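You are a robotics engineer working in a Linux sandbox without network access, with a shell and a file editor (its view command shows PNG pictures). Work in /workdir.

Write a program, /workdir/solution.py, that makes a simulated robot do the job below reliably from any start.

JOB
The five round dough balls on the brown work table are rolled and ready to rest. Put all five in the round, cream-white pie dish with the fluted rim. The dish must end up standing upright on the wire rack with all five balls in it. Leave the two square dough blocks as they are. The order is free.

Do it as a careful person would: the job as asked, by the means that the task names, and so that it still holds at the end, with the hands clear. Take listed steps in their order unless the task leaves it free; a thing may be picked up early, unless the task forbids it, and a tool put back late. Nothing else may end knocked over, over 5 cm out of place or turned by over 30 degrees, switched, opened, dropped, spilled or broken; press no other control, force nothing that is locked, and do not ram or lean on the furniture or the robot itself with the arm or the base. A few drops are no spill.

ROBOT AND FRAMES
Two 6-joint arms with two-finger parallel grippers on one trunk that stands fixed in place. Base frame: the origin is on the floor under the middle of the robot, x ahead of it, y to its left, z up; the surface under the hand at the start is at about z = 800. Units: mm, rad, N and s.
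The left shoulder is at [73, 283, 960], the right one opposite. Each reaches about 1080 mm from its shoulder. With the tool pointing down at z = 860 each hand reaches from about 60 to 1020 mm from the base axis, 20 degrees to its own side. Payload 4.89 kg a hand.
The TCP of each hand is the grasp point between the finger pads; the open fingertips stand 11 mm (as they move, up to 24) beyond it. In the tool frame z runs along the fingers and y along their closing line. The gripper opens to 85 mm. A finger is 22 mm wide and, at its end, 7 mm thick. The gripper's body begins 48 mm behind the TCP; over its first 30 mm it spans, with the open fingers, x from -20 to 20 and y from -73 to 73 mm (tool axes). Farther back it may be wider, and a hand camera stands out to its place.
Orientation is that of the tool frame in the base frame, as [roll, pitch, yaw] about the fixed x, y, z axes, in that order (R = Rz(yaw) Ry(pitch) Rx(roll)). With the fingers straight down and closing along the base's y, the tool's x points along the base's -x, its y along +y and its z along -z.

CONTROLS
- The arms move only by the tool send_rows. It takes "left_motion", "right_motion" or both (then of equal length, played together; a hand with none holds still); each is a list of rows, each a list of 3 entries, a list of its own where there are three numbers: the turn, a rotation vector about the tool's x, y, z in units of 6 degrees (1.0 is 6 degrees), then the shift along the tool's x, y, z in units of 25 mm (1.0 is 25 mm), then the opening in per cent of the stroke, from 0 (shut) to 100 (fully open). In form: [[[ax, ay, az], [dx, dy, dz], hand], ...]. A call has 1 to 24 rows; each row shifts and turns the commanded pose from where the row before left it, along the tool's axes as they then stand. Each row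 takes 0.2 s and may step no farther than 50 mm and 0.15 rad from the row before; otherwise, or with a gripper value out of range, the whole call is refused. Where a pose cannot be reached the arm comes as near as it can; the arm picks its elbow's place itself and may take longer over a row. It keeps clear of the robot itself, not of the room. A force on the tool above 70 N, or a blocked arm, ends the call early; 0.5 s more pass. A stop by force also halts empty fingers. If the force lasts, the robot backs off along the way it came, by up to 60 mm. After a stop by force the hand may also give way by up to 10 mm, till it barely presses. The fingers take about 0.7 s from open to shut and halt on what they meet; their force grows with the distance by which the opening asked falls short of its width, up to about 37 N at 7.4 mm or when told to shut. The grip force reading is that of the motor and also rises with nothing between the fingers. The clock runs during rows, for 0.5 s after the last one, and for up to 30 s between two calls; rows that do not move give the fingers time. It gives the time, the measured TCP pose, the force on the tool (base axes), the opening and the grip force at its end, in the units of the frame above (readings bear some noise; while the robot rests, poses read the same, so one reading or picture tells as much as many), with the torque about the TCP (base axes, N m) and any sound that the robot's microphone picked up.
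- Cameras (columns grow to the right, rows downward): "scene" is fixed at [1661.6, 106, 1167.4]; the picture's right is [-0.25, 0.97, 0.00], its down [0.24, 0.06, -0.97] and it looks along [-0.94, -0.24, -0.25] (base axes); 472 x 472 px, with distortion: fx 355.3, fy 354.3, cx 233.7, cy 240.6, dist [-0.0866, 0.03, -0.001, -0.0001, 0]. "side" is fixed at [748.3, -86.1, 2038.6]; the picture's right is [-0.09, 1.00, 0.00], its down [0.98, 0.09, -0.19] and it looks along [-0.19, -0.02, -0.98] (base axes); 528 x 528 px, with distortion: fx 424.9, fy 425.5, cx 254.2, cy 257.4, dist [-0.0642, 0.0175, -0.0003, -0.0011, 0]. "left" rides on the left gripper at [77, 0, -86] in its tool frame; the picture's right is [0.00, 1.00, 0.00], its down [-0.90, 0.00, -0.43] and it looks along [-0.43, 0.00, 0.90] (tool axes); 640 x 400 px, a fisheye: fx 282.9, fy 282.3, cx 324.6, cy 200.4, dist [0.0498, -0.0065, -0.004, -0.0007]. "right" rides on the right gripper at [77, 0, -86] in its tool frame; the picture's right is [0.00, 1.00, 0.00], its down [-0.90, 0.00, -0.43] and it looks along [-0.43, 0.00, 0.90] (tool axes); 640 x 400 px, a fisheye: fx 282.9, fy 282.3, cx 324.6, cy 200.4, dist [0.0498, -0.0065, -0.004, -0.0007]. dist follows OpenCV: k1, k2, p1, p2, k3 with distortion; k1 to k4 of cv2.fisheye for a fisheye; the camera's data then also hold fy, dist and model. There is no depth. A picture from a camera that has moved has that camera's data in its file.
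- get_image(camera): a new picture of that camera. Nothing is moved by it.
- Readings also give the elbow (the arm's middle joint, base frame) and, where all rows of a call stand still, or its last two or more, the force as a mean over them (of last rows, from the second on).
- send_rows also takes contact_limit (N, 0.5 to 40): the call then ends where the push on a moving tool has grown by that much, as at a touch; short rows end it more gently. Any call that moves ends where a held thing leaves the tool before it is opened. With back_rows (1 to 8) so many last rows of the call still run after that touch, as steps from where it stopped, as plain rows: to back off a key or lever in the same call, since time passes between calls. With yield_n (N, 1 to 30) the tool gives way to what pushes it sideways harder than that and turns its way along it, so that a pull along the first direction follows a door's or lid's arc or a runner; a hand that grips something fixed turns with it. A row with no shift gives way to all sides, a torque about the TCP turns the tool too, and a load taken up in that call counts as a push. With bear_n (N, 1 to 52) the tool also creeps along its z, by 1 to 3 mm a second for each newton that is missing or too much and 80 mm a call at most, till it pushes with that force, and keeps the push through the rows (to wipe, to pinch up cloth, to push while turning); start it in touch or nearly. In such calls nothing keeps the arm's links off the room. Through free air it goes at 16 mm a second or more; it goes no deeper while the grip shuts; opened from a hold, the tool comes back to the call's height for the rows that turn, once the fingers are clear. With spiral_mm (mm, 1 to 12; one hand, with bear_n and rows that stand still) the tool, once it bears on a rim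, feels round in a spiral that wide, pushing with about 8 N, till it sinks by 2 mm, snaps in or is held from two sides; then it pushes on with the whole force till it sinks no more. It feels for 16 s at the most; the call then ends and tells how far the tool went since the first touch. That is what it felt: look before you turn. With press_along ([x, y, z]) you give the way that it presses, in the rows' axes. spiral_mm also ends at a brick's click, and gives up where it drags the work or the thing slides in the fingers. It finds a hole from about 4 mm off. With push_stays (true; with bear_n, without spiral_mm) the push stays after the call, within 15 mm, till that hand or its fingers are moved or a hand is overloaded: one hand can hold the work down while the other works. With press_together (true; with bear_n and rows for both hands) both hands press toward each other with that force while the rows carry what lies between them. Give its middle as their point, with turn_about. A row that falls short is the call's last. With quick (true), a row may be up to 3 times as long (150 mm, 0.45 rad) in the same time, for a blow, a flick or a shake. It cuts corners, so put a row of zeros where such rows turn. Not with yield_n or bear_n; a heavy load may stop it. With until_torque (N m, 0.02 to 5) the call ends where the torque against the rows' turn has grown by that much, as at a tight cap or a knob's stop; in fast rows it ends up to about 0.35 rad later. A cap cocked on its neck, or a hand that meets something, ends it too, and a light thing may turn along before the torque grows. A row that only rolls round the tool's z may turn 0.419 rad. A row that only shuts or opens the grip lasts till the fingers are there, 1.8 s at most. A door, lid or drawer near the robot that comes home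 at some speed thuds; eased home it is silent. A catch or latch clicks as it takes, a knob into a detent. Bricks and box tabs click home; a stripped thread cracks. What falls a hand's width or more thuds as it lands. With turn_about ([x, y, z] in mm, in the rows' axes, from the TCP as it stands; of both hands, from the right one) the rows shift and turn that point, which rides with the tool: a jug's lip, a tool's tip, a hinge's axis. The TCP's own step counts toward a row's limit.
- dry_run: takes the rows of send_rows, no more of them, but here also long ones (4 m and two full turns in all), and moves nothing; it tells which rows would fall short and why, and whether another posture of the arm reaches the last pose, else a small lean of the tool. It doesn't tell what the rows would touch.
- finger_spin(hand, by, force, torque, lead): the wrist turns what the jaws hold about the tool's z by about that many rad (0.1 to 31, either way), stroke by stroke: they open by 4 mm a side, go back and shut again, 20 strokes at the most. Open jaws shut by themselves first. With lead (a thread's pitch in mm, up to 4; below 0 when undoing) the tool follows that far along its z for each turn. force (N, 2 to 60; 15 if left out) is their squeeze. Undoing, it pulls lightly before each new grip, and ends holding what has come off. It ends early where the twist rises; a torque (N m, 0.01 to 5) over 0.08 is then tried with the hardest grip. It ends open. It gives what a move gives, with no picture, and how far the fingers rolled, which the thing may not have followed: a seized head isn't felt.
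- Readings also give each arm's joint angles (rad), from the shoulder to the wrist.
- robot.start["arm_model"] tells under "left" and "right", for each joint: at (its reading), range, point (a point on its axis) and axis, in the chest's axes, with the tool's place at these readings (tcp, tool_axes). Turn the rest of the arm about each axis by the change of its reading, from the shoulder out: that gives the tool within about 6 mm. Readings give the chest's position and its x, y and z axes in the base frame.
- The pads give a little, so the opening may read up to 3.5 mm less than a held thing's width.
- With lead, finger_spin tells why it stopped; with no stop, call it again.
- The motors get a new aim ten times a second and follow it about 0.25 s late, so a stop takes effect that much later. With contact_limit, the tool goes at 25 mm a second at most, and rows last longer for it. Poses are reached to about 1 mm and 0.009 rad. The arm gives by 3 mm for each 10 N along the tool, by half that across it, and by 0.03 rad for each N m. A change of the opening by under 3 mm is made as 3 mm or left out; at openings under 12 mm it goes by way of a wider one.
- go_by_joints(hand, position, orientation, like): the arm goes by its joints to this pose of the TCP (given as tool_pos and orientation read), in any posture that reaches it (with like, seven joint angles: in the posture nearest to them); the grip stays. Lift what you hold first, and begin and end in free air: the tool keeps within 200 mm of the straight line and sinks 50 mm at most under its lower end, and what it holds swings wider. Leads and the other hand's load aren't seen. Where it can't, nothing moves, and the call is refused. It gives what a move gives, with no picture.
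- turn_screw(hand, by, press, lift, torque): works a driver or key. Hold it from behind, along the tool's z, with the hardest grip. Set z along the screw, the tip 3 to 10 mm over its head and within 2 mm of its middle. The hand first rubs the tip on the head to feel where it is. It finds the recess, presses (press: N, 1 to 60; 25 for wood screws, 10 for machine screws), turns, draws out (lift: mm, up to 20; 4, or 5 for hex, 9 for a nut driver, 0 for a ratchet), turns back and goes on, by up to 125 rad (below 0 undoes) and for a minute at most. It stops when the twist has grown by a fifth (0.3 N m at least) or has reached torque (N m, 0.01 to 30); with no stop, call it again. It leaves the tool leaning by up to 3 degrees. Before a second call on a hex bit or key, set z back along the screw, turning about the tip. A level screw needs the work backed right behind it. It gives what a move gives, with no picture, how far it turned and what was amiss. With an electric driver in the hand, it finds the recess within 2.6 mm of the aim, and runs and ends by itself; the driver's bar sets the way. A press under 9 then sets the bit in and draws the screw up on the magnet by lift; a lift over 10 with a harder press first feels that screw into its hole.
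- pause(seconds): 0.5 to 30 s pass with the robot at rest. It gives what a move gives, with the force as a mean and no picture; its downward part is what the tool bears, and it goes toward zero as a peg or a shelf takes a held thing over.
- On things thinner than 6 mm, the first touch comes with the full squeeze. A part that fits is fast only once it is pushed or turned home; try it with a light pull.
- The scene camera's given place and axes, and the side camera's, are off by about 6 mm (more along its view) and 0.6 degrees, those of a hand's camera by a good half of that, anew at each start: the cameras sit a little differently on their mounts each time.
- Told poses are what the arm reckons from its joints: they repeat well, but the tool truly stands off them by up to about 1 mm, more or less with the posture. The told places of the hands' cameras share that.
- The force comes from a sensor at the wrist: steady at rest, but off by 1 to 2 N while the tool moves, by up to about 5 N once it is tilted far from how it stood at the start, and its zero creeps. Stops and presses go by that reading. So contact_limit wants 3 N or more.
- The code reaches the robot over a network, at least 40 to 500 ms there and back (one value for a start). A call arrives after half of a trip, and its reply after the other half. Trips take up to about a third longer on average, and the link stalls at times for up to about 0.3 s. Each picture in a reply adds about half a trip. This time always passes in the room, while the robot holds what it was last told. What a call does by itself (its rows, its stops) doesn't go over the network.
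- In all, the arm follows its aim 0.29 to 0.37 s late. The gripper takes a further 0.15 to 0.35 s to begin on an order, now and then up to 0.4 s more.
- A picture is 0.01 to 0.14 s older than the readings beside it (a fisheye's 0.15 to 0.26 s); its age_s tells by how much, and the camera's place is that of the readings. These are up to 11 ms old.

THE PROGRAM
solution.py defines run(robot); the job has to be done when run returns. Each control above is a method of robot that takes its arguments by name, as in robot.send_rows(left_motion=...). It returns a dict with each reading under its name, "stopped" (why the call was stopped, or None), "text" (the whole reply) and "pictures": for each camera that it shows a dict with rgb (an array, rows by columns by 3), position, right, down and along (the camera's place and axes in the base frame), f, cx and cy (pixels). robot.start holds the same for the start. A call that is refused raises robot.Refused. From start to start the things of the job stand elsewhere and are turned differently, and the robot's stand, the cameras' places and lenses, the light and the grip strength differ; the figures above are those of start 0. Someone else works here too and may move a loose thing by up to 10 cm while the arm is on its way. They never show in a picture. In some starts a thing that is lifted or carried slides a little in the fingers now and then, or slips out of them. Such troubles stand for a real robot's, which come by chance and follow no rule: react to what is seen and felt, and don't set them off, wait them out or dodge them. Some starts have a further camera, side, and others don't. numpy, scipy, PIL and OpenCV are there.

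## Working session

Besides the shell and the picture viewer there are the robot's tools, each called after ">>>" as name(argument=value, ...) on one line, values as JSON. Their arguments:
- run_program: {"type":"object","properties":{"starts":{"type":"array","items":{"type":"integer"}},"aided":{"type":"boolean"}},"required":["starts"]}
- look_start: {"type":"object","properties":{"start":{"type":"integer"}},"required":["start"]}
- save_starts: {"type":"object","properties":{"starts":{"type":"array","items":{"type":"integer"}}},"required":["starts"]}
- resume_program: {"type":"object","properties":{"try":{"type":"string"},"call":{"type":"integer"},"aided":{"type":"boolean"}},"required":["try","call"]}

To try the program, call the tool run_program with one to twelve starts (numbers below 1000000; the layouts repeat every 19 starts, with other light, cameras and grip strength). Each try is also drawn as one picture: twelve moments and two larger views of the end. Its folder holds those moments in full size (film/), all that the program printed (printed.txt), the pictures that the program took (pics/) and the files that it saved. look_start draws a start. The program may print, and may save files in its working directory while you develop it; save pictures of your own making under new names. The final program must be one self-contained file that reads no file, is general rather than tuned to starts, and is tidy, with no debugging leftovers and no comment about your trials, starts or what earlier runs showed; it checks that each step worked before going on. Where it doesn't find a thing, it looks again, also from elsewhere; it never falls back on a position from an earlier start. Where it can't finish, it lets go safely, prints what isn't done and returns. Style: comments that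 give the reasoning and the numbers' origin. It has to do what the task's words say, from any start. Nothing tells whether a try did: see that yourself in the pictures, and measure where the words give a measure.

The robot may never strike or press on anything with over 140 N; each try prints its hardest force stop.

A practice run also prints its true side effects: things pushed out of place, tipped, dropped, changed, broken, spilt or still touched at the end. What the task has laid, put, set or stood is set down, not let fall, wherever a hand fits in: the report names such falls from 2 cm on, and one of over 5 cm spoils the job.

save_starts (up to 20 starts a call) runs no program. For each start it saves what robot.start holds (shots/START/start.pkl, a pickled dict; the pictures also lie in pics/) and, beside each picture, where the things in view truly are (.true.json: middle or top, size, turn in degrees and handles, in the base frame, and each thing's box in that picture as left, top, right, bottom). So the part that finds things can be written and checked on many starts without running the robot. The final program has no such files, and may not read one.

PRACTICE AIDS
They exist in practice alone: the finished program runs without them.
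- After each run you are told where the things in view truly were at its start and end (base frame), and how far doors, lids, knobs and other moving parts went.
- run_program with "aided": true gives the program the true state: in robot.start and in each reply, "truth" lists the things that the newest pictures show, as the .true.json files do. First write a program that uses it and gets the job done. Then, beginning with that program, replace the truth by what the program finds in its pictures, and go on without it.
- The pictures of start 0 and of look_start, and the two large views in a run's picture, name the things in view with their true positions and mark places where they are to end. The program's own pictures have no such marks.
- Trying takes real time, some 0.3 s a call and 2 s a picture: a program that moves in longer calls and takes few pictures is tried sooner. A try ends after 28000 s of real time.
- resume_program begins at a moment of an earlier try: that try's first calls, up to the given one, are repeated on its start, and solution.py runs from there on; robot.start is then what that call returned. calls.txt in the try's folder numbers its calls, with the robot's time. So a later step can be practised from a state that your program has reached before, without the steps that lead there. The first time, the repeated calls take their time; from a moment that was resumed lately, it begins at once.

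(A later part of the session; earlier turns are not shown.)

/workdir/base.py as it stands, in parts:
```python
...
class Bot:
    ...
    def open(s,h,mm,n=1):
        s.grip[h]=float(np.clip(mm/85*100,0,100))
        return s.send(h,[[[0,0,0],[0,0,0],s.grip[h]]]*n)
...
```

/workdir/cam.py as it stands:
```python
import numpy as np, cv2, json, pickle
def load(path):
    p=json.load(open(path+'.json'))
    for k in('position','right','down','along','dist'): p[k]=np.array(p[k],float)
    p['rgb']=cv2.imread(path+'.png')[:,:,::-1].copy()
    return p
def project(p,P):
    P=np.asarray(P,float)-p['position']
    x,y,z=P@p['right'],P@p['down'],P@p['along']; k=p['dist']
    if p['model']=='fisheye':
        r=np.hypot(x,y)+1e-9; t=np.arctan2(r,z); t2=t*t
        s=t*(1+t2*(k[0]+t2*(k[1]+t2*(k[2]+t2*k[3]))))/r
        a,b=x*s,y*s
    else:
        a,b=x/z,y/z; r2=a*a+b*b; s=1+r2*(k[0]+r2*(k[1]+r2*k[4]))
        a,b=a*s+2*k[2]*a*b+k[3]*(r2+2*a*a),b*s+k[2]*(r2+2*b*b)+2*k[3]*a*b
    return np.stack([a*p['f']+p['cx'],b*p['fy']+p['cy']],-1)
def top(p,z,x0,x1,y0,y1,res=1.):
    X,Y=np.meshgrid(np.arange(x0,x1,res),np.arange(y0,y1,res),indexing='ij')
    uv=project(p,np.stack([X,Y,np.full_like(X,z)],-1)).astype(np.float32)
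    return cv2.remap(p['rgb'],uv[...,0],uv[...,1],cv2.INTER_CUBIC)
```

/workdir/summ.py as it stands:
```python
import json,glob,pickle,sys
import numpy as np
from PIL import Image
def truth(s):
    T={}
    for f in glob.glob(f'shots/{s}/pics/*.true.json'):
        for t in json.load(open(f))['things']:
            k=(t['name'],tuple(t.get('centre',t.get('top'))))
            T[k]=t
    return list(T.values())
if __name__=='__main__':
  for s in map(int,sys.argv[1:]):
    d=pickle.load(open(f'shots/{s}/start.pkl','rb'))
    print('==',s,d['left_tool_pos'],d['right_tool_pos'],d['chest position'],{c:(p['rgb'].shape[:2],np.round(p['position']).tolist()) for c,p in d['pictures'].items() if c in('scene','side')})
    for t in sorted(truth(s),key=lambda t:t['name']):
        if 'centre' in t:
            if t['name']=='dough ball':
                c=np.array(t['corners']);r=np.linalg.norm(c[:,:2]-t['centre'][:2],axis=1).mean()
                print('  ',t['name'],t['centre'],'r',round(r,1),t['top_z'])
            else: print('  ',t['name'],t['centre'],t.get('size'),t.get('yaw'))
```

View /workdir/v/a.png

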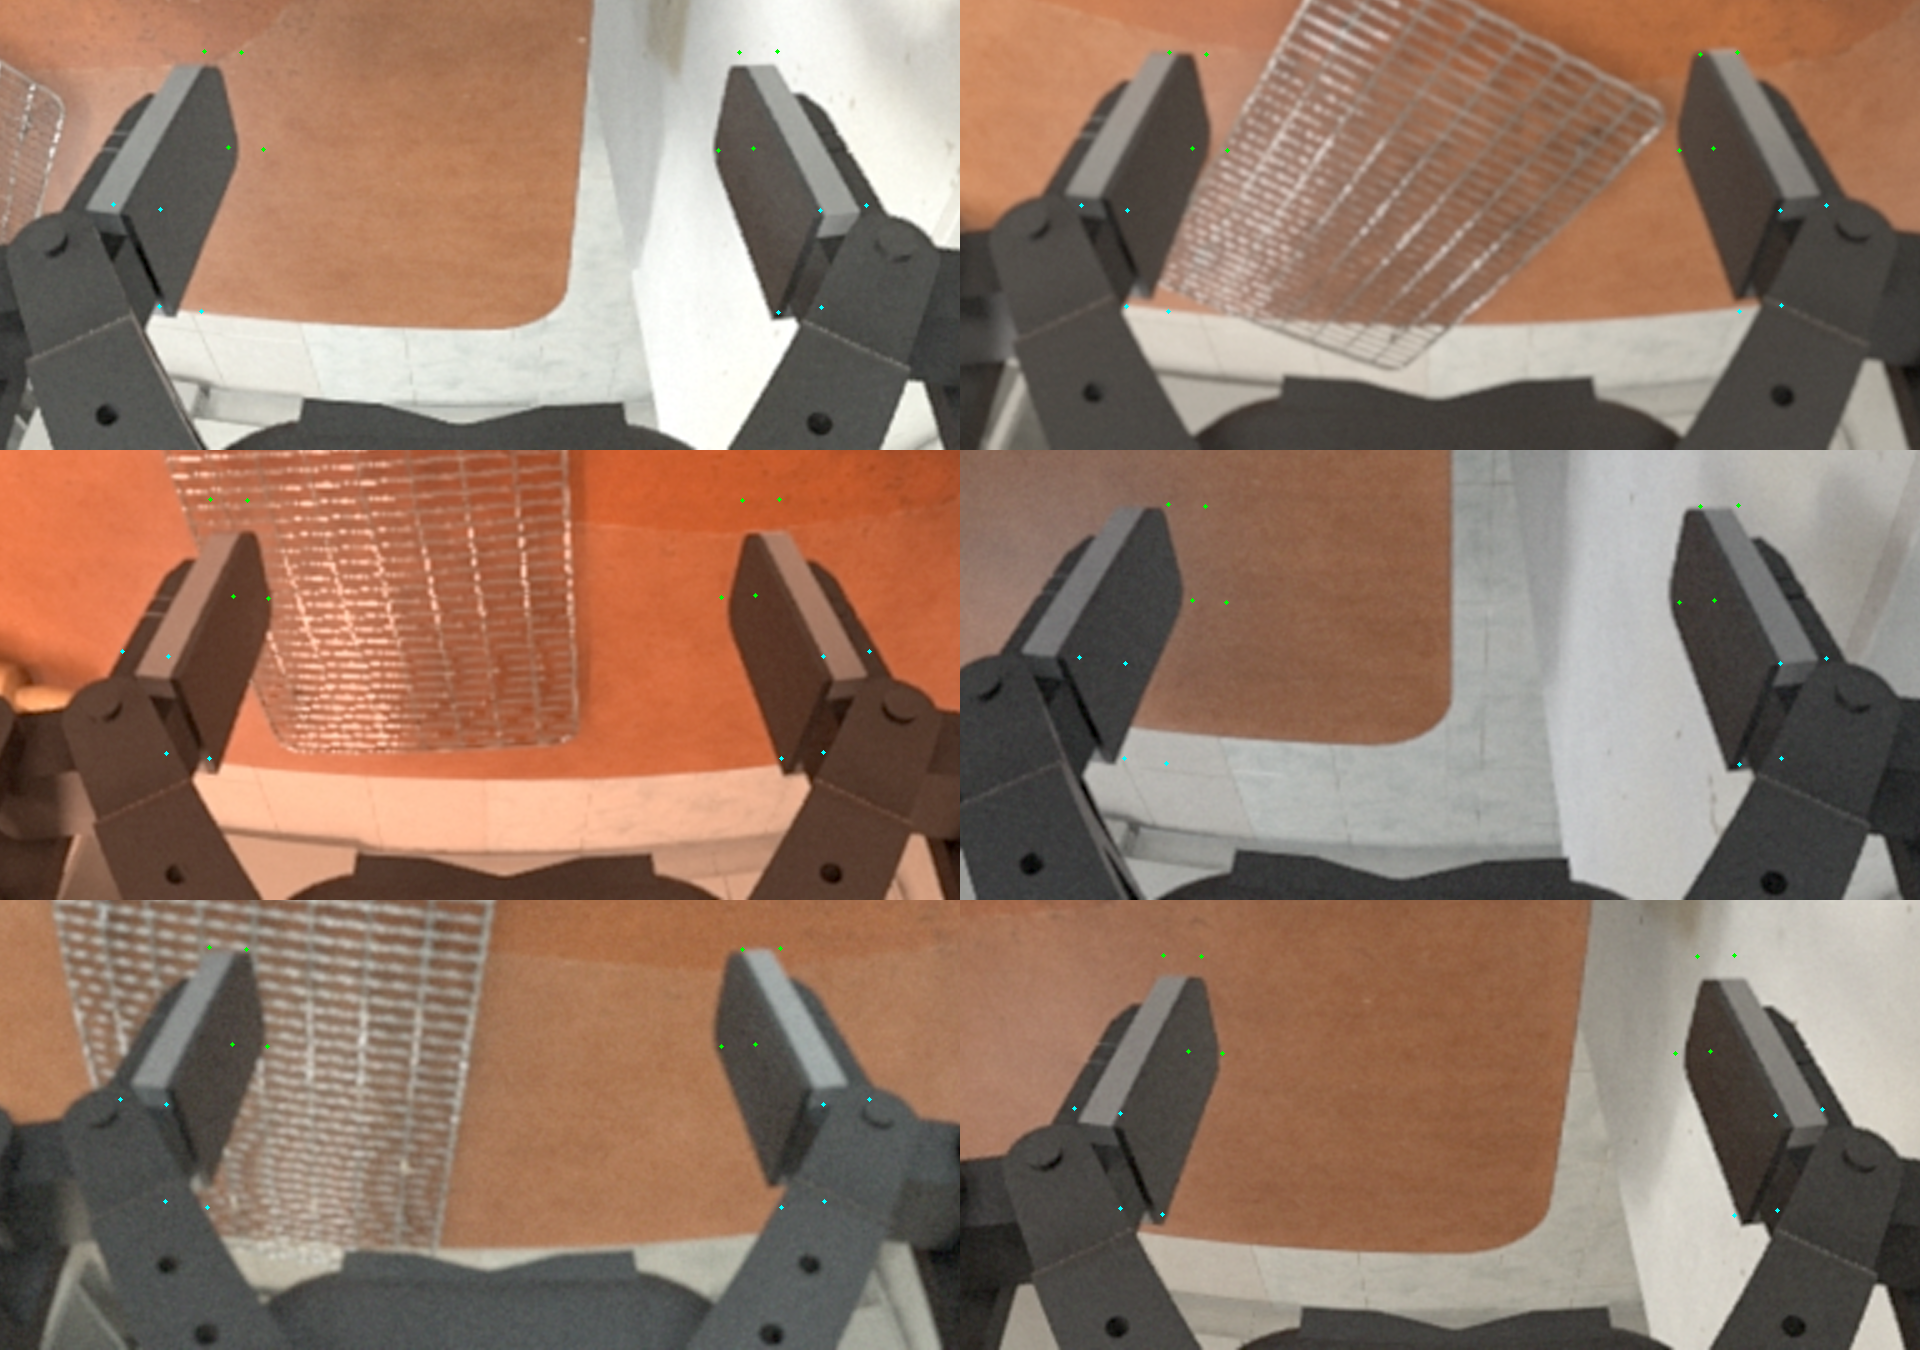

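>>> save_starts(starts=[19,20,21,22,23,24,25,26,27,28,29,30,31,32,33,34,35,36,37,38])

```text
shots/19: start.pkl, pics/000_scene.true.json, pics/000_right.true.json, pics/000_left.true.json, pics/000_side.true.json
shots/20: start.pkl, pics/000_scene.true.json, pics/000_right.true.json, pics/000_left.true.json, pics/000_side.true.json
shots/21: start.pkl, pics/000_scene.true.json, pics/000_right.true.json, pics/000_left.true.json, pics/000_side.true.json
shots/22: start.pkl, pics/000_scene.true.json, pics/000_right.true.json, pics/000_left.true.json, pics/000_side.true.json
shots/23: start.pkl, pics/000_scene.true.json, pics/000_right.true.json, pics/000_left.true.json, pics/000_side.true.json
shots/24: start.pkl, pics/000_scene.true.json, pics/000_right.true.json, pics/000_left.true.json, pics/000_side.true.json
shots/25: start.pkl, pics/000_scene.true.json, pics/000_right.true.json, pics/000_left.true.json, pics/000_side.true.json
shots/26: start.pkl, pics/000_scene.true.json, pics/000_right.true.json, pics/000_left.true.json, pics/000_side.true.json
shots/27: start.pkl, pics/000_scene.true.json, pics/000_right.true.json, pics/000_left.true.json, pics/000_side.true.json
shots/28: start.pkl, pics/000_scene.true.json, pics/000_right.true.json, pics/000_left.true.json, pics/000_side.true.json
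shots/29: start.pkl, pics/000_scene.true.json, pics/000_right.true.json, pics/000_left.true.json, pics/000_side.true.json
shots/30: start.pkl, pics/000_scene.true.json, pics/000_right.true.json, pics/000_left.true.json, pics/000_side.true.json
shots/31: start.pkl, pics/000_scene.true.json, pics/000_right.true.json, pics/000_left.true.json, pics/000_side.true.json
shots/32: start.pkl, pics/000_scene.true.json, pics/000_right.true.json, pics/000_left.true.json, pics/000_side.true.json
shots/33: start.pkl, pics/000_scene.true.json, pics/000_right.true.json, pics/000_left.true.json, pics/000_side.true.json
shots/34: start.pkl, pics/000_scene.true.json, pics/000_right.true.json, pics/000_left.true.json, pics/000_side.true.json
shots/35: start.pkl, pics/000_scene.true.json, pics/000_right.true.json, pics/000_left.true.json, pics/000_side.true.json
shots/36: start.pkl, pics/000_scene.true.json, pics/000_right.true.json, pics/000_left.true.json, pics/000_side.true.json
shots/37: start.pkl, pics/000_scene.true.json, pics/000_right.true.json, pics/000_left.true.json, pics/000_side.true.json
shots/38: start.pkl, pics/000_scene.true.json, pics/000_right.true.json, pics/000_left.true.json, pics/000_side.true.json
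```

```bash
cd /workdir; cat > calib.py <<'E'
from cam import *
from scipy.spatial.transform import Rotation as Rot
from scipy import ndimage as ndi, optimize
def sample(im,uv): return ndi.map_coordinates(im,[uv[...,1],uv[...,0]],order=1,mode='nearest')
def mount_error(p,tcp,R,opening=85.1):
    g=cv2.GaussianBlur(np.log(p['rgb'].astype(np.float32).mean(2)+8),(0,0),1.0)
    t=np.linspace(0,1,14)[:,None]; dark=[];light=[]; h=opening/2; e=.6
    for s in(1,-1):
        seg=lambda a,b:(np.array(a)*(1-t)+np.array(b)*t)*[1,s,1]
        for a,b,dd,dl in(([11,h,-24],[11,h,7],[-e,0,0],[0,e,0]),([-11,h,-18],[-11,h,7],[e,0,0],[-e,0,0]),([-8,h,11],[8,h,11],[0,0,-e],[0,0,e]),([11,h+1,-26.5],[11,h+5,-26.5],[-e,0,0],[0,0,e])):
            P=seg(a,b); dark.append(P+np.array(dd)*[1,s,1]); light.append(P+np.array(dl)*[1,s,1])
    dark=tcp+np.vstack(dark)@R.T; light=tcp+np.vstack(light)@R.T
    def score(d):
        d=(d@R.T)[...,None,:]
        return np.tanh(3*(sample(g,project(p,light-d))-sample(g,project(p,dark-d)))).mean(-1)
    a=np.arange(-10,10.1,1.); G=np.stack(np.meshgrid(a,a,a),-1).reshape(-1,3)
    d=G[np.argmax(score(G))]
    a=np.arange(-1,1.01,.2); G=d+np.stack(np.meshgrid(a,a,a),-1).reshape(-1,3); s=score(G)
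    return G[np.argmax(s)],s.max()
if __name__=='__main__':
    import time; out=[]
    for s in range(39):
        d=pickle.load(open(f'shots/{s}/start.pkl','rb'))
        for h in('left','right'):
            p=d['pictures'][h]; t=np.array(d[h+'_tool_pos']); R=Rot.from_euler('xyz',d[h+'_orientation']).as_matrix()
            t0=time.time(); e,sc=mount_error(p,t,R); out.append(e); print(s,h,np.round(e,1),round(sc,2),p['f'],round(time.time()-t0,2),end=' | ')
        print(list(d['pictures']))
    print(np.mean(out,0),np.std(out,0))
E
python3 calib.py
```

```text
0 left [-3.2  2.6  4. ] 0.74 282.9 0.24 | 0 right [-4.   1.8  1.6] 0.74 282.9 0.15 | ['scene', 'right', 'left', 'side']
1 left [-0.2 -0.  -4.4] 0.71 282.9 0.14 | 1 right [ 2.4 -0.8  2. ] 0.76 282.9 0.14 | ['scene', 'right', 'left', 'side']
2 left [-5.2 -1.   7.2] 0.73 282.9 0.14 | 2 right [-1.  -0.6  2.4] 0.66 282.9 0.13 | ['scene', 'right', 'left', 'side']
3 left [1.  1.8 7. ] 0.78 282.9 0.14 | 3 right [ 5.8  0.4 -3.4] 0.69 282.9 0.13 | ['scene', 'right', 'left', 'side']
4 left [-0.2 -1.2  2. ] 0.69 282.9 0.13 | 4 right [-3.6 -3.8  4.8] 0.77 282.9 0.13 | ['scene', 'right', 'left', 'side']
5 left [-1.6  3.  -0.8] 0.7 282.9 0.14 | 5 right [-4.2  1.4 -2.6] 0.71 282.9 0.14 | ['scene', 'right', 'left', 'side']
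6 left [-3.2  0.6  7.8] 0.79 282.9 0.14 | 6 right [-0.   1.  -3.2] 0.69 282.9 0.13 | ['scene', 'right', 'left', 'side']
7 left [-1.2 -3.2  1.6] 0.7 282.9 0.14 | 7 right [ 5.4 -1.6 -8.6] 0.71 282.9 0.14 | ['scene', 'right', 'left', 'side']
8 left [ 0.8  2.8 -3.4] 0.65 282.9 0.14 | 8 right [ 2.6  1.2 -5.8] 0.72 282.9 0.14 | ['scene', 'right', 'left', 'side']
9 left [-6.8  5.   6.2] 0.79 282.9 0.14 | 9 right [ 0.2 -3.   1.4] 0.76 282.9 0.14 | ['scene', 'right', 'left', 'side']
10 left [-3.6  0.4 -1.2] 0.72 282.9 0.14 | 10 right [ 4.   0.6 -1.2] 0.68 282.9 0.14 | ['scene', 'right', 'left', 'side']
11 left [-0.6 -0.6  2. ] 0.75 282.9 0.14 | 11 right [-1.2  4.2 -0.2] 0.7 282.9 0.14 | ['scene', 'right', 'left', 'side']
12 left [-0.2 -0.8  2.8] 0.73 282.9 0.14 | 12 right [-2.4  1.2  3.2] 0.72 282.9 0.14 | ['scene', 'right', 'left', 'side']
13 left [0.6 2.4 4.4] 0.66 282.9 0.14 | 13 right [2.4 1.2 0.6] 0.73 282.9 0.14 | ['scene', 'right', 'left', 'side']
14 left [ 2.2  1.2 -3. ] 0.73 282.9 0.14 | 14 right [0.4 1.4 4.8] 0.72 282.9 0.14 | ['scene', 'right', 'left', 'side']
15 left [-0.8  2.4 -3.4] 0.7 282.9 0.14 | 15 right [ 2.8 -0.2 -2.4] 0.6 282.9 0.14 | ['scene', 'right', 'left', 'side']
16 left [-0.6 -0.6  2.8] 0.77 282.9 0.14 | 16 right [-2.4  1.4  0.4] 0.72 282.9 0.14 | ['scene', 'right', 'left', 'side']
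17 left [-4.4  2.2  1.6] 0.75 282.9 0.14 | 17 right [-3.6 -0.4  8.4] 0.74 282.9 0.14 | ['scene', 'right', 'left', 'side']
18 left [-1.4  0.2 -2.2] 0.66 282.9 0.14 | 18 right [ 2.6 -0.   1.2] 0.73 282.9 0.14 | ['scene', 'right', 'left', 'side']
19 left [-0.8 -0.8 -2.8] 0.73 282.9 0.14 | 19 right [-0.2 -1.2 -3.6] 0.71 282.9 0.15 | ['scene', 'right', 'left', 'side']
20 left [-6.8  3.   4. ] 0.79 282.9 0.14 | 20 right [-1.4 -0.8  2.8] 0.73 282.9 0.14 | ['scene', 'right', 'left', 'side']
21 left [-4.2 -1.8  3.4] 0.75 282.9 0.14 | 21 right [ 2.4 -1.2  1.8] 0.73 282.9 0.15 | ['scene', 'right', 'left', 'side']
22 left [ 2.  -1.6 -3.2] 0.7 282.9 0.14 | 22 right [ 1.2 -3.2 -5.2] 0.65 282.9 0.15 | ['scene', 'right', 'left', 'side']
23 left [-1.2  2.8 -4.2] 0.69 282.9 0.14 | 23 right [-2.4  1.8  1.6] 0.71 282.9 0.14 | ['scene', 'right', 'left', 'side']
24 left [-2.6 -1.   5.6] 0.76 282.9 0.15 | 24 right [ 4.  -0.4 -1.6] 0.69 282.9 0.15 | ['scene', 'right', 'left', 'side']
25 left [-1.6 -0.4  0.8] 0.75 282.9 0.15 | 25 right [-4.   2.4  6. ] 0.75 282.9 0.15 | ['scene', 'right', 'left', 'side']
26 left [-6.8  3.   4.2] 0.77 282.9 0.15 | 26 right [ 2.   0.4 -0.2] 0.7 282.9 0.15 | ['scene', 'right', 'left', 'side']
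27 left [-5.   0.8  4.2] 0.78 282.9 0.15 | 27 right [-3.8  0.2  6.2] 0.78 282.9 0.15 | ['scene', 'right', 'left', 'side']
28 left [-4.4  1.6  7.4] 0.78 282.9 0.15 | 28 right [ 0.2 -2.2 -1.2] 0.72 282.9 0.2 | ['scene', 'right', 'left', 'side']
29 left [ 1.4 -1.2 -2. ] 0.65 282.9 0.14 | 29 right [1.  2.8 1.2] 0.75 282.9 0.15 | ['scene', 'right', 'left', 'side']
30 left [-3.8  0.6 -3.6] 0.74 282.9 0.16 | 30 right [-1.8 -1.   3. ] 0.69 282.9 0.15 | ['scene', 'right', 'left', 'side']
31 left [-1.6  2.2  4.6] 0.72 282.9 0.15 | 31 right [ 0.6  0.6 -4.2] 0.68 282.9 0.15 | ['scene', 'right', 'left', 'side']
32 left [-1.8  4.  -2. ] 0.75 282.9 0.16 | 32 right [-3.4 -0.   6. ] 0.76 282.9 0.15 | ['scene', 'right', 'left', 'side']
33 left [-1.  -1.6  2. ] 0.69 282.9 0.15 | 33 right [-5.  -2.8  4.6] 0.76 282.9 0.15 | ['scene', 'right', 'left', 'side']
34 left [-2.6  4.  -5.6] 0.74 282.9 0.15 | 34 right [-4.  -1.   1.4] 0.74 282.9 0.15 | ['scene', 'right', 'left', 'side']
35 left [-3.6 -1.6  3.8] 0.74 282.9 0.18 | 35 right [-2.8  2.8  4. ] 0.73 282.9 0.21 | ['scene', 'right', 'left', 'side']
36 left [-1.2 -0.8  2. ] 0.59 282.9 0.15 | 36 right [-3.6  3.6  2.4] 0.75 282.9 0.15 | ['scene', 'right', 'left', 'side']
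37 left [-1.  -1.6  2. ] 0.75 282.9 0.15 | 37 right [-2.   2.   2.6] 0.74 282.9 0.15 | ['scene', 'right', 'left', 'side']
38 left [-1.2  2.6  5. ] 0.75 282.9 0.15 | 38 right [-0.2 -0.8  3.6] 0.73 282.9 0.14 | ['scene', 'right', 'left', 'side']
[-1.1974359   0.47179487  1.16923077] [2.7222716  1.92313162 3.71001098]
```

```bash
cd /workdir; cat > colstat.py <<'E'
from calib import *
from summ import truth
for s in range(39):
    d=pickle.load(open(f'shots/{s}/start.pkl','rb')); T=truth(s); line=f'{s:2d}'
    for h in('left','right'):
        p=d['pictures'][h]; t=np.array(d[h+'_tool_pos']); R=Rot.from_euler('xyz',d[h+'_orientation']).as_matrix()
        im=cv2.GaussianBlur(p['rgb'].astype(np.float32),(0,0),1.5)
        def col(P):
            uv=project(p,P); ok=(uv[:,0]>60)&(uv[:,0]<580)&(uv[:,1]>2)&(uv[:,1]<235); uv=uv[ok].astype(int)
            return np.median(im[uv[:,1],uv[:,0]],0) if ok.any() else np.full(3,np.nan)
        B=np.array([x['centre'] for x in T if x['name']=='dough ball']); D=[x['centre'] for x in T if x['name']=='pie dish' and 'centre' in x][0]
        a=np.linspace(0,6.28,30)
        tb=col(np.vstack([B+[60,0,-20],B+[-60,0,-20]])); bl=col(B); ds=col(np.c_[D[0]+100*np.cos(a),D[1]+100*np.sin(a),810+0*a])
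        f=lambda c:np.log(c[[0,2]]/c[1])
        line+=' | '+' '.join('%3.0f'%v for v in tb)+' tb %5.2f %5.2f'%tuple(f(tb))+' ball %5.2f %5.2f'%tuple(f(bl))+' dish %5.2f %5.2f'%tuple(f(ds))
    print(line)
E
python3 colstat.py
```

```text
 0 | 151  83  52 tb  0.61 -0.47 ball  0.28 -0.55 dish  0.01 -0.07 | 129  69  36 tb  0.63 -0.65 ball  0.33 -0.57 dish  0.07 -0.14
 1 | 114  61  41 tb  0.62 -0.40 ball  0.31 -0.54 dish  0.03 -0.09 | 160  54  20 tb  1.09 -1.00 ball  0.67 -0.71 dish  0.41 -0.33
 2 | 133  69  36 tb  0.65 -0.66 ball  0.37 -0.59 dish  0.18 -0.23 | 144  74  43 tb  0.67 -0.55 ball  0.30 -0.56 dish  0.05 -0.12
 3 | 107  60  40 tb  0.57 -0.41 ball  0.29 -0.47 dish  0.00 -0.06 | 118  63  35 tb  0.62 -0.60 ball  0.26 -0.49 dish  0.02 -0.09
 4 | 131  72  45 tb  0.60 -0.47 ball  0.23 -0.41 dish -0.01 -0.01 | 113  65  46 tb  0.56 -0.34 ball  0.25 -0.38 dish -0.02 -0.01
 5 | 125  67  43 tb  0.63 -0.44 ball  0.29 -0.48 dish  0.01 -0.07 | 117  60  35 tb  0.67 -0.54 ball  0.27 -0.52 dish  0.04 -0.11
 6 | 128  69  42 tb  0.62 -0.50 ball  0.26 -0.51 dish  0.01 -0.11 | 123  70  42 tb  0.56 -0.51 ball  0.25 -0.52 dish -0.01 -0.11
 7 | 119  64  45 tb  0.62 -0.34 ball  0.30 -0.49 dish  0.04 -0.06 | 100  58  36 tb  0.55 -0.49 ball  0.30 -0.52 dish  0.03 -0.08
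 8 | 138  66  36 tb  0.74 -0.60 ball  0.36 -0.55 dish  0.09 -0.12 | 103  57  36 tb  0.60 -0.45 ball  0.28 -0.50 dish  0.03 -0.08
 9 | 112  64  42 tb  0.56 -0.42 ball  0.32 -0.54 dish  0.36 -0.33 | 122  64  38 tb  0.64 -0.54 ball  0.28 -0.48 dish  0.03 -0.10
10 | 157  84  53 tb  0.63 -0.46 ball  0.31 -0.54 dish  0.07 -0.13 | 139  73  39 tb  0.65 -0.63 ball  0.30 -0.56 dish  0.05 -0.11
11 | 126  70  47 tb  0.59 -0.39 ball  0.29 -0.52 dish  0.01 -0.11 | 121  64  38 tb  0.63 -0.52 ball  0.29 -0.53 dish  0.02 -0.08
12 | 109  59  35 tb  0.62 -0.51 ball  0.28 -0.48 dish  0.01 -0.07 | 109  57  35 tb  0.65 -0.48 ball  0.30 -0.52 dish  0.05 -0.11
13 | 105  60  41 tb  0.57 -0.38 ball  0.24 -0.41 dish -0.03 -0.01 | 100  54  33 tb  0.61 -0.50 ball  0.29 -0.44 dish  0.03 -0.05
14 | 130  71  47 tb  0.60 -0.42 ball  0.28 -0.53 dish   nan   nan | 128  71  43 tb  0.59 -0.49 ball  0.23 -0.45 dish -0.02 -0.07
15 | 123  62  38 tb  0.68 -0.49 ball  0.34 -0.54 dish  0.04 -0.07 | 129  69  41 tb  0.62 -0.54 ball  0.26 -0.48 dish  0.02 -0.07
16 | 113  58  33 tb  0.66 -0.56 ball  0.36 -0.60 dish   nan   nan | 104  54  28 tb  0.65 -0.68 ball  0.32 -0.65 dish  0.05 -0.18
17 | 139  78  51 tb  0.57 -0.43 ball  0.29 -0.52 dish  0.23 -0.26 | 135  76  51 tb  0.57 -0.41 ball  0.26 -0.49 dish  0.02 -0.11
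18 | 147  74  39 tb  0.68 -0.64 ball  0.31 -0.59 dish  0.06 -0.16 | 130  65  35 tb  0.69 -0.62 ball  0.31 -0.57 dish  0.09 -0.18
19 | 140  85  63 tb  0.50 -0.30 ball  0.21 -0.39 dish -0.06 -0.01 | 128  71  45 tb  0.58 -0.47 ball  0.23 -0.43 dish -0.03 -0.03
20 | 126  74  51 tb  0.54 -0.38 ball  0.31 -0.53 dish  0.31 -0.29 | 115  67  40 tb  0.54 -0.52 ball  0.27 -0.45 dish  0.03 -0.07
21 | 124  66  39 tb  0.63 -0.52 ball  0.31 -0.51 dish  0.03 -0.08 | 107  55  33 tb  0.66 -0.52 ball  0.31 -0.50 dish  0.05 -0.10
22 | 136  77  50 tb  0.57 -0.43 ball  0.24 -0.46 dish  0.01 -0.07 | 132  74  49 tb  0.58 -0.42 ball  0.24 -0.43 dish  0.00 -0.04
23 | 143  76  48 tb  0.63 -0.46 ball  0.29 -0.55 dish  0.04 -0.11 | 132  67  38 tb  0.68 -0.56 ball  0.32 -0.54 dish  0.06 -0.12
24 | 114  65  41 tb  0.57 -0.44 ball  0.33 -0.52 dish  0.24 -0.24 | 119  64  38 tb  0.62 -0.52 ball  0.30 -0.50 dish  0.04 -0.07
25 | 107  62  46 tb  0.55 -0.30 ball  0.28 -0.47 dish  0.16 -0.21 |  98  57  34 tb  0.55 -0.50 ball  0.24 -0.49 dish -0.01 -0.08
26 |  93  58  41 tb  0.47 -0.35 ball  0.27 -0.54 dish  0.26 -0.31 |  83  46  30 tb  0.59 -0.42 ball  0.26 -0.48 dish -0.00 -0.08
27 | 116  63  40 tb  0.62 -0.44 ball  0.31 -0.53 dish  0.02 -0.08 |  88  48  28 tb  0.61 -0.53 ball  0.28 -0.49 dish  0.02 -0.10
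28 | 116  63  42 tb  0.60 -0.41 ball  0.32 -0.53 dish  0.30 -0.30 | 112  60  35 tb  0.62 -0.55 ball  0.26 -0.46 dish  0.01 -0.07
29 | 141  72  41 tb  0.67 -0.55 ball  0.34 -0.60 dish  0.07 -0.15 | 139  68  37 tb  0.71 -0.61 ball  0.36 -0.57 dish  0.10 -0.15
30 | 137  76  51 tb  0.59 -0.41 ball  0.29 -0.51 dish  0.07 -0.14 | 103  57  34 tb  0.59 -0.51 ball  0.25 -0.50 dish -0.00 -0.07
31 | 108  61  40 tb  0.57 -0.42 ball  0.32 -0.55 dish  0.31 -0.32 | 113  82  64 tb  0.31 -0.26 ball  0.08 -0.38 dish -0.16 -0.00
32 | 155  89  58 tb  0.56 -0.43 ball  0.33 -0.55 dish  0.27 -0.31 | 130  72  40 tb  0.59 -0.59 ball  0.26 -0.51 dish  0.04 -0.13
33 | 112  60  35 tb  0.62 -0.54 ball  0.29 -0.53 dish  0.02 -0.12 | 163 137 115 tb  0.17 -0.18 ball  0.30 -0.51 dish  0.05 -0.13
34 | 112  62  44 tb  0.60 -0.33 ball  0.30 -0.46 dish  0.02 -0.02 | 154  81  44 tb  0.64 -0.60 ball  0.36 -0.51 dish  0.11 -0.11
35 | 100  62  41 tb  0.48 -0.40 ball  0.22 -0.45 dish  0.14 -0.18 |  91  54  35 tb  0.51 -0.44 ball  0.22 -0.42 dish   nan   nan
36 | 130  72  49 tb  0.60 -0.38 ball  0.29 -0.49 dish  0.03 -0.05 | 130  73  49 tb  0.58 -0.39 ball  0.24 -0.46 dish -0.02 -0.03
37 | 140  76  50 tb  0.62 -0.42 ball  0.35 -0.58 dish  0.07 -0.13 | 127  68  38 tb  0.63 -0.58 ball  0.28 -0.52 dish  0.03 -0.12
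38 | 129  66  42 tb  0.67 -0.46 ball  0.37 -0.53 dish  0.31 -0.27 | 125  64  36 tb  0.67 -0.56 ball  0.28 -0.49 dish  0.04 -0.08
```

```bash
cd /workdir; cat > colmap.py <<'E'
from calib import *
LIN=np.where(np.arange(256)/255<=.04045,np.arange(256)/255/12.92,((np.arange(256)/255+.055)/1.055)**2.4).astype(np.float32)
def chroma(rgb):
    L=np.log(cv2.GaussianBlur(LIN[rgb],(0,0),.8)+.004)/2.2
    return L[...,0]-L[...,1],L[...,2]-L[...,1],L[...,1]
ps=[pickle.load(open(f'shots/{s}/start.pkl','rb'))['pictures'][h] for s,h in((1,'right'),(31,'right'),(9,'left'))]+[load('runs/003_start0/pics/014_left'),load('runs/003_start0/pics/022_right')]
out=[]
for p in ps:
    u,v,g=chroma(p['rgb'])
    f=lambda a,lo,hi:cv2.applyColorMap(np.clip((a-lo)/(hi-lo)*255,0,255).astype(np.uint8),cv2.COLORMAP_TURBO)
    out.append(np.hstack([p['rgb'][:,:,::-1],f(u,-.1,1.),f(v,-.8,.1)]))
cv2.imwrite('v/a.png',np.vstack(out))
E
python3 colmap.py
```

```text
(no output)
```

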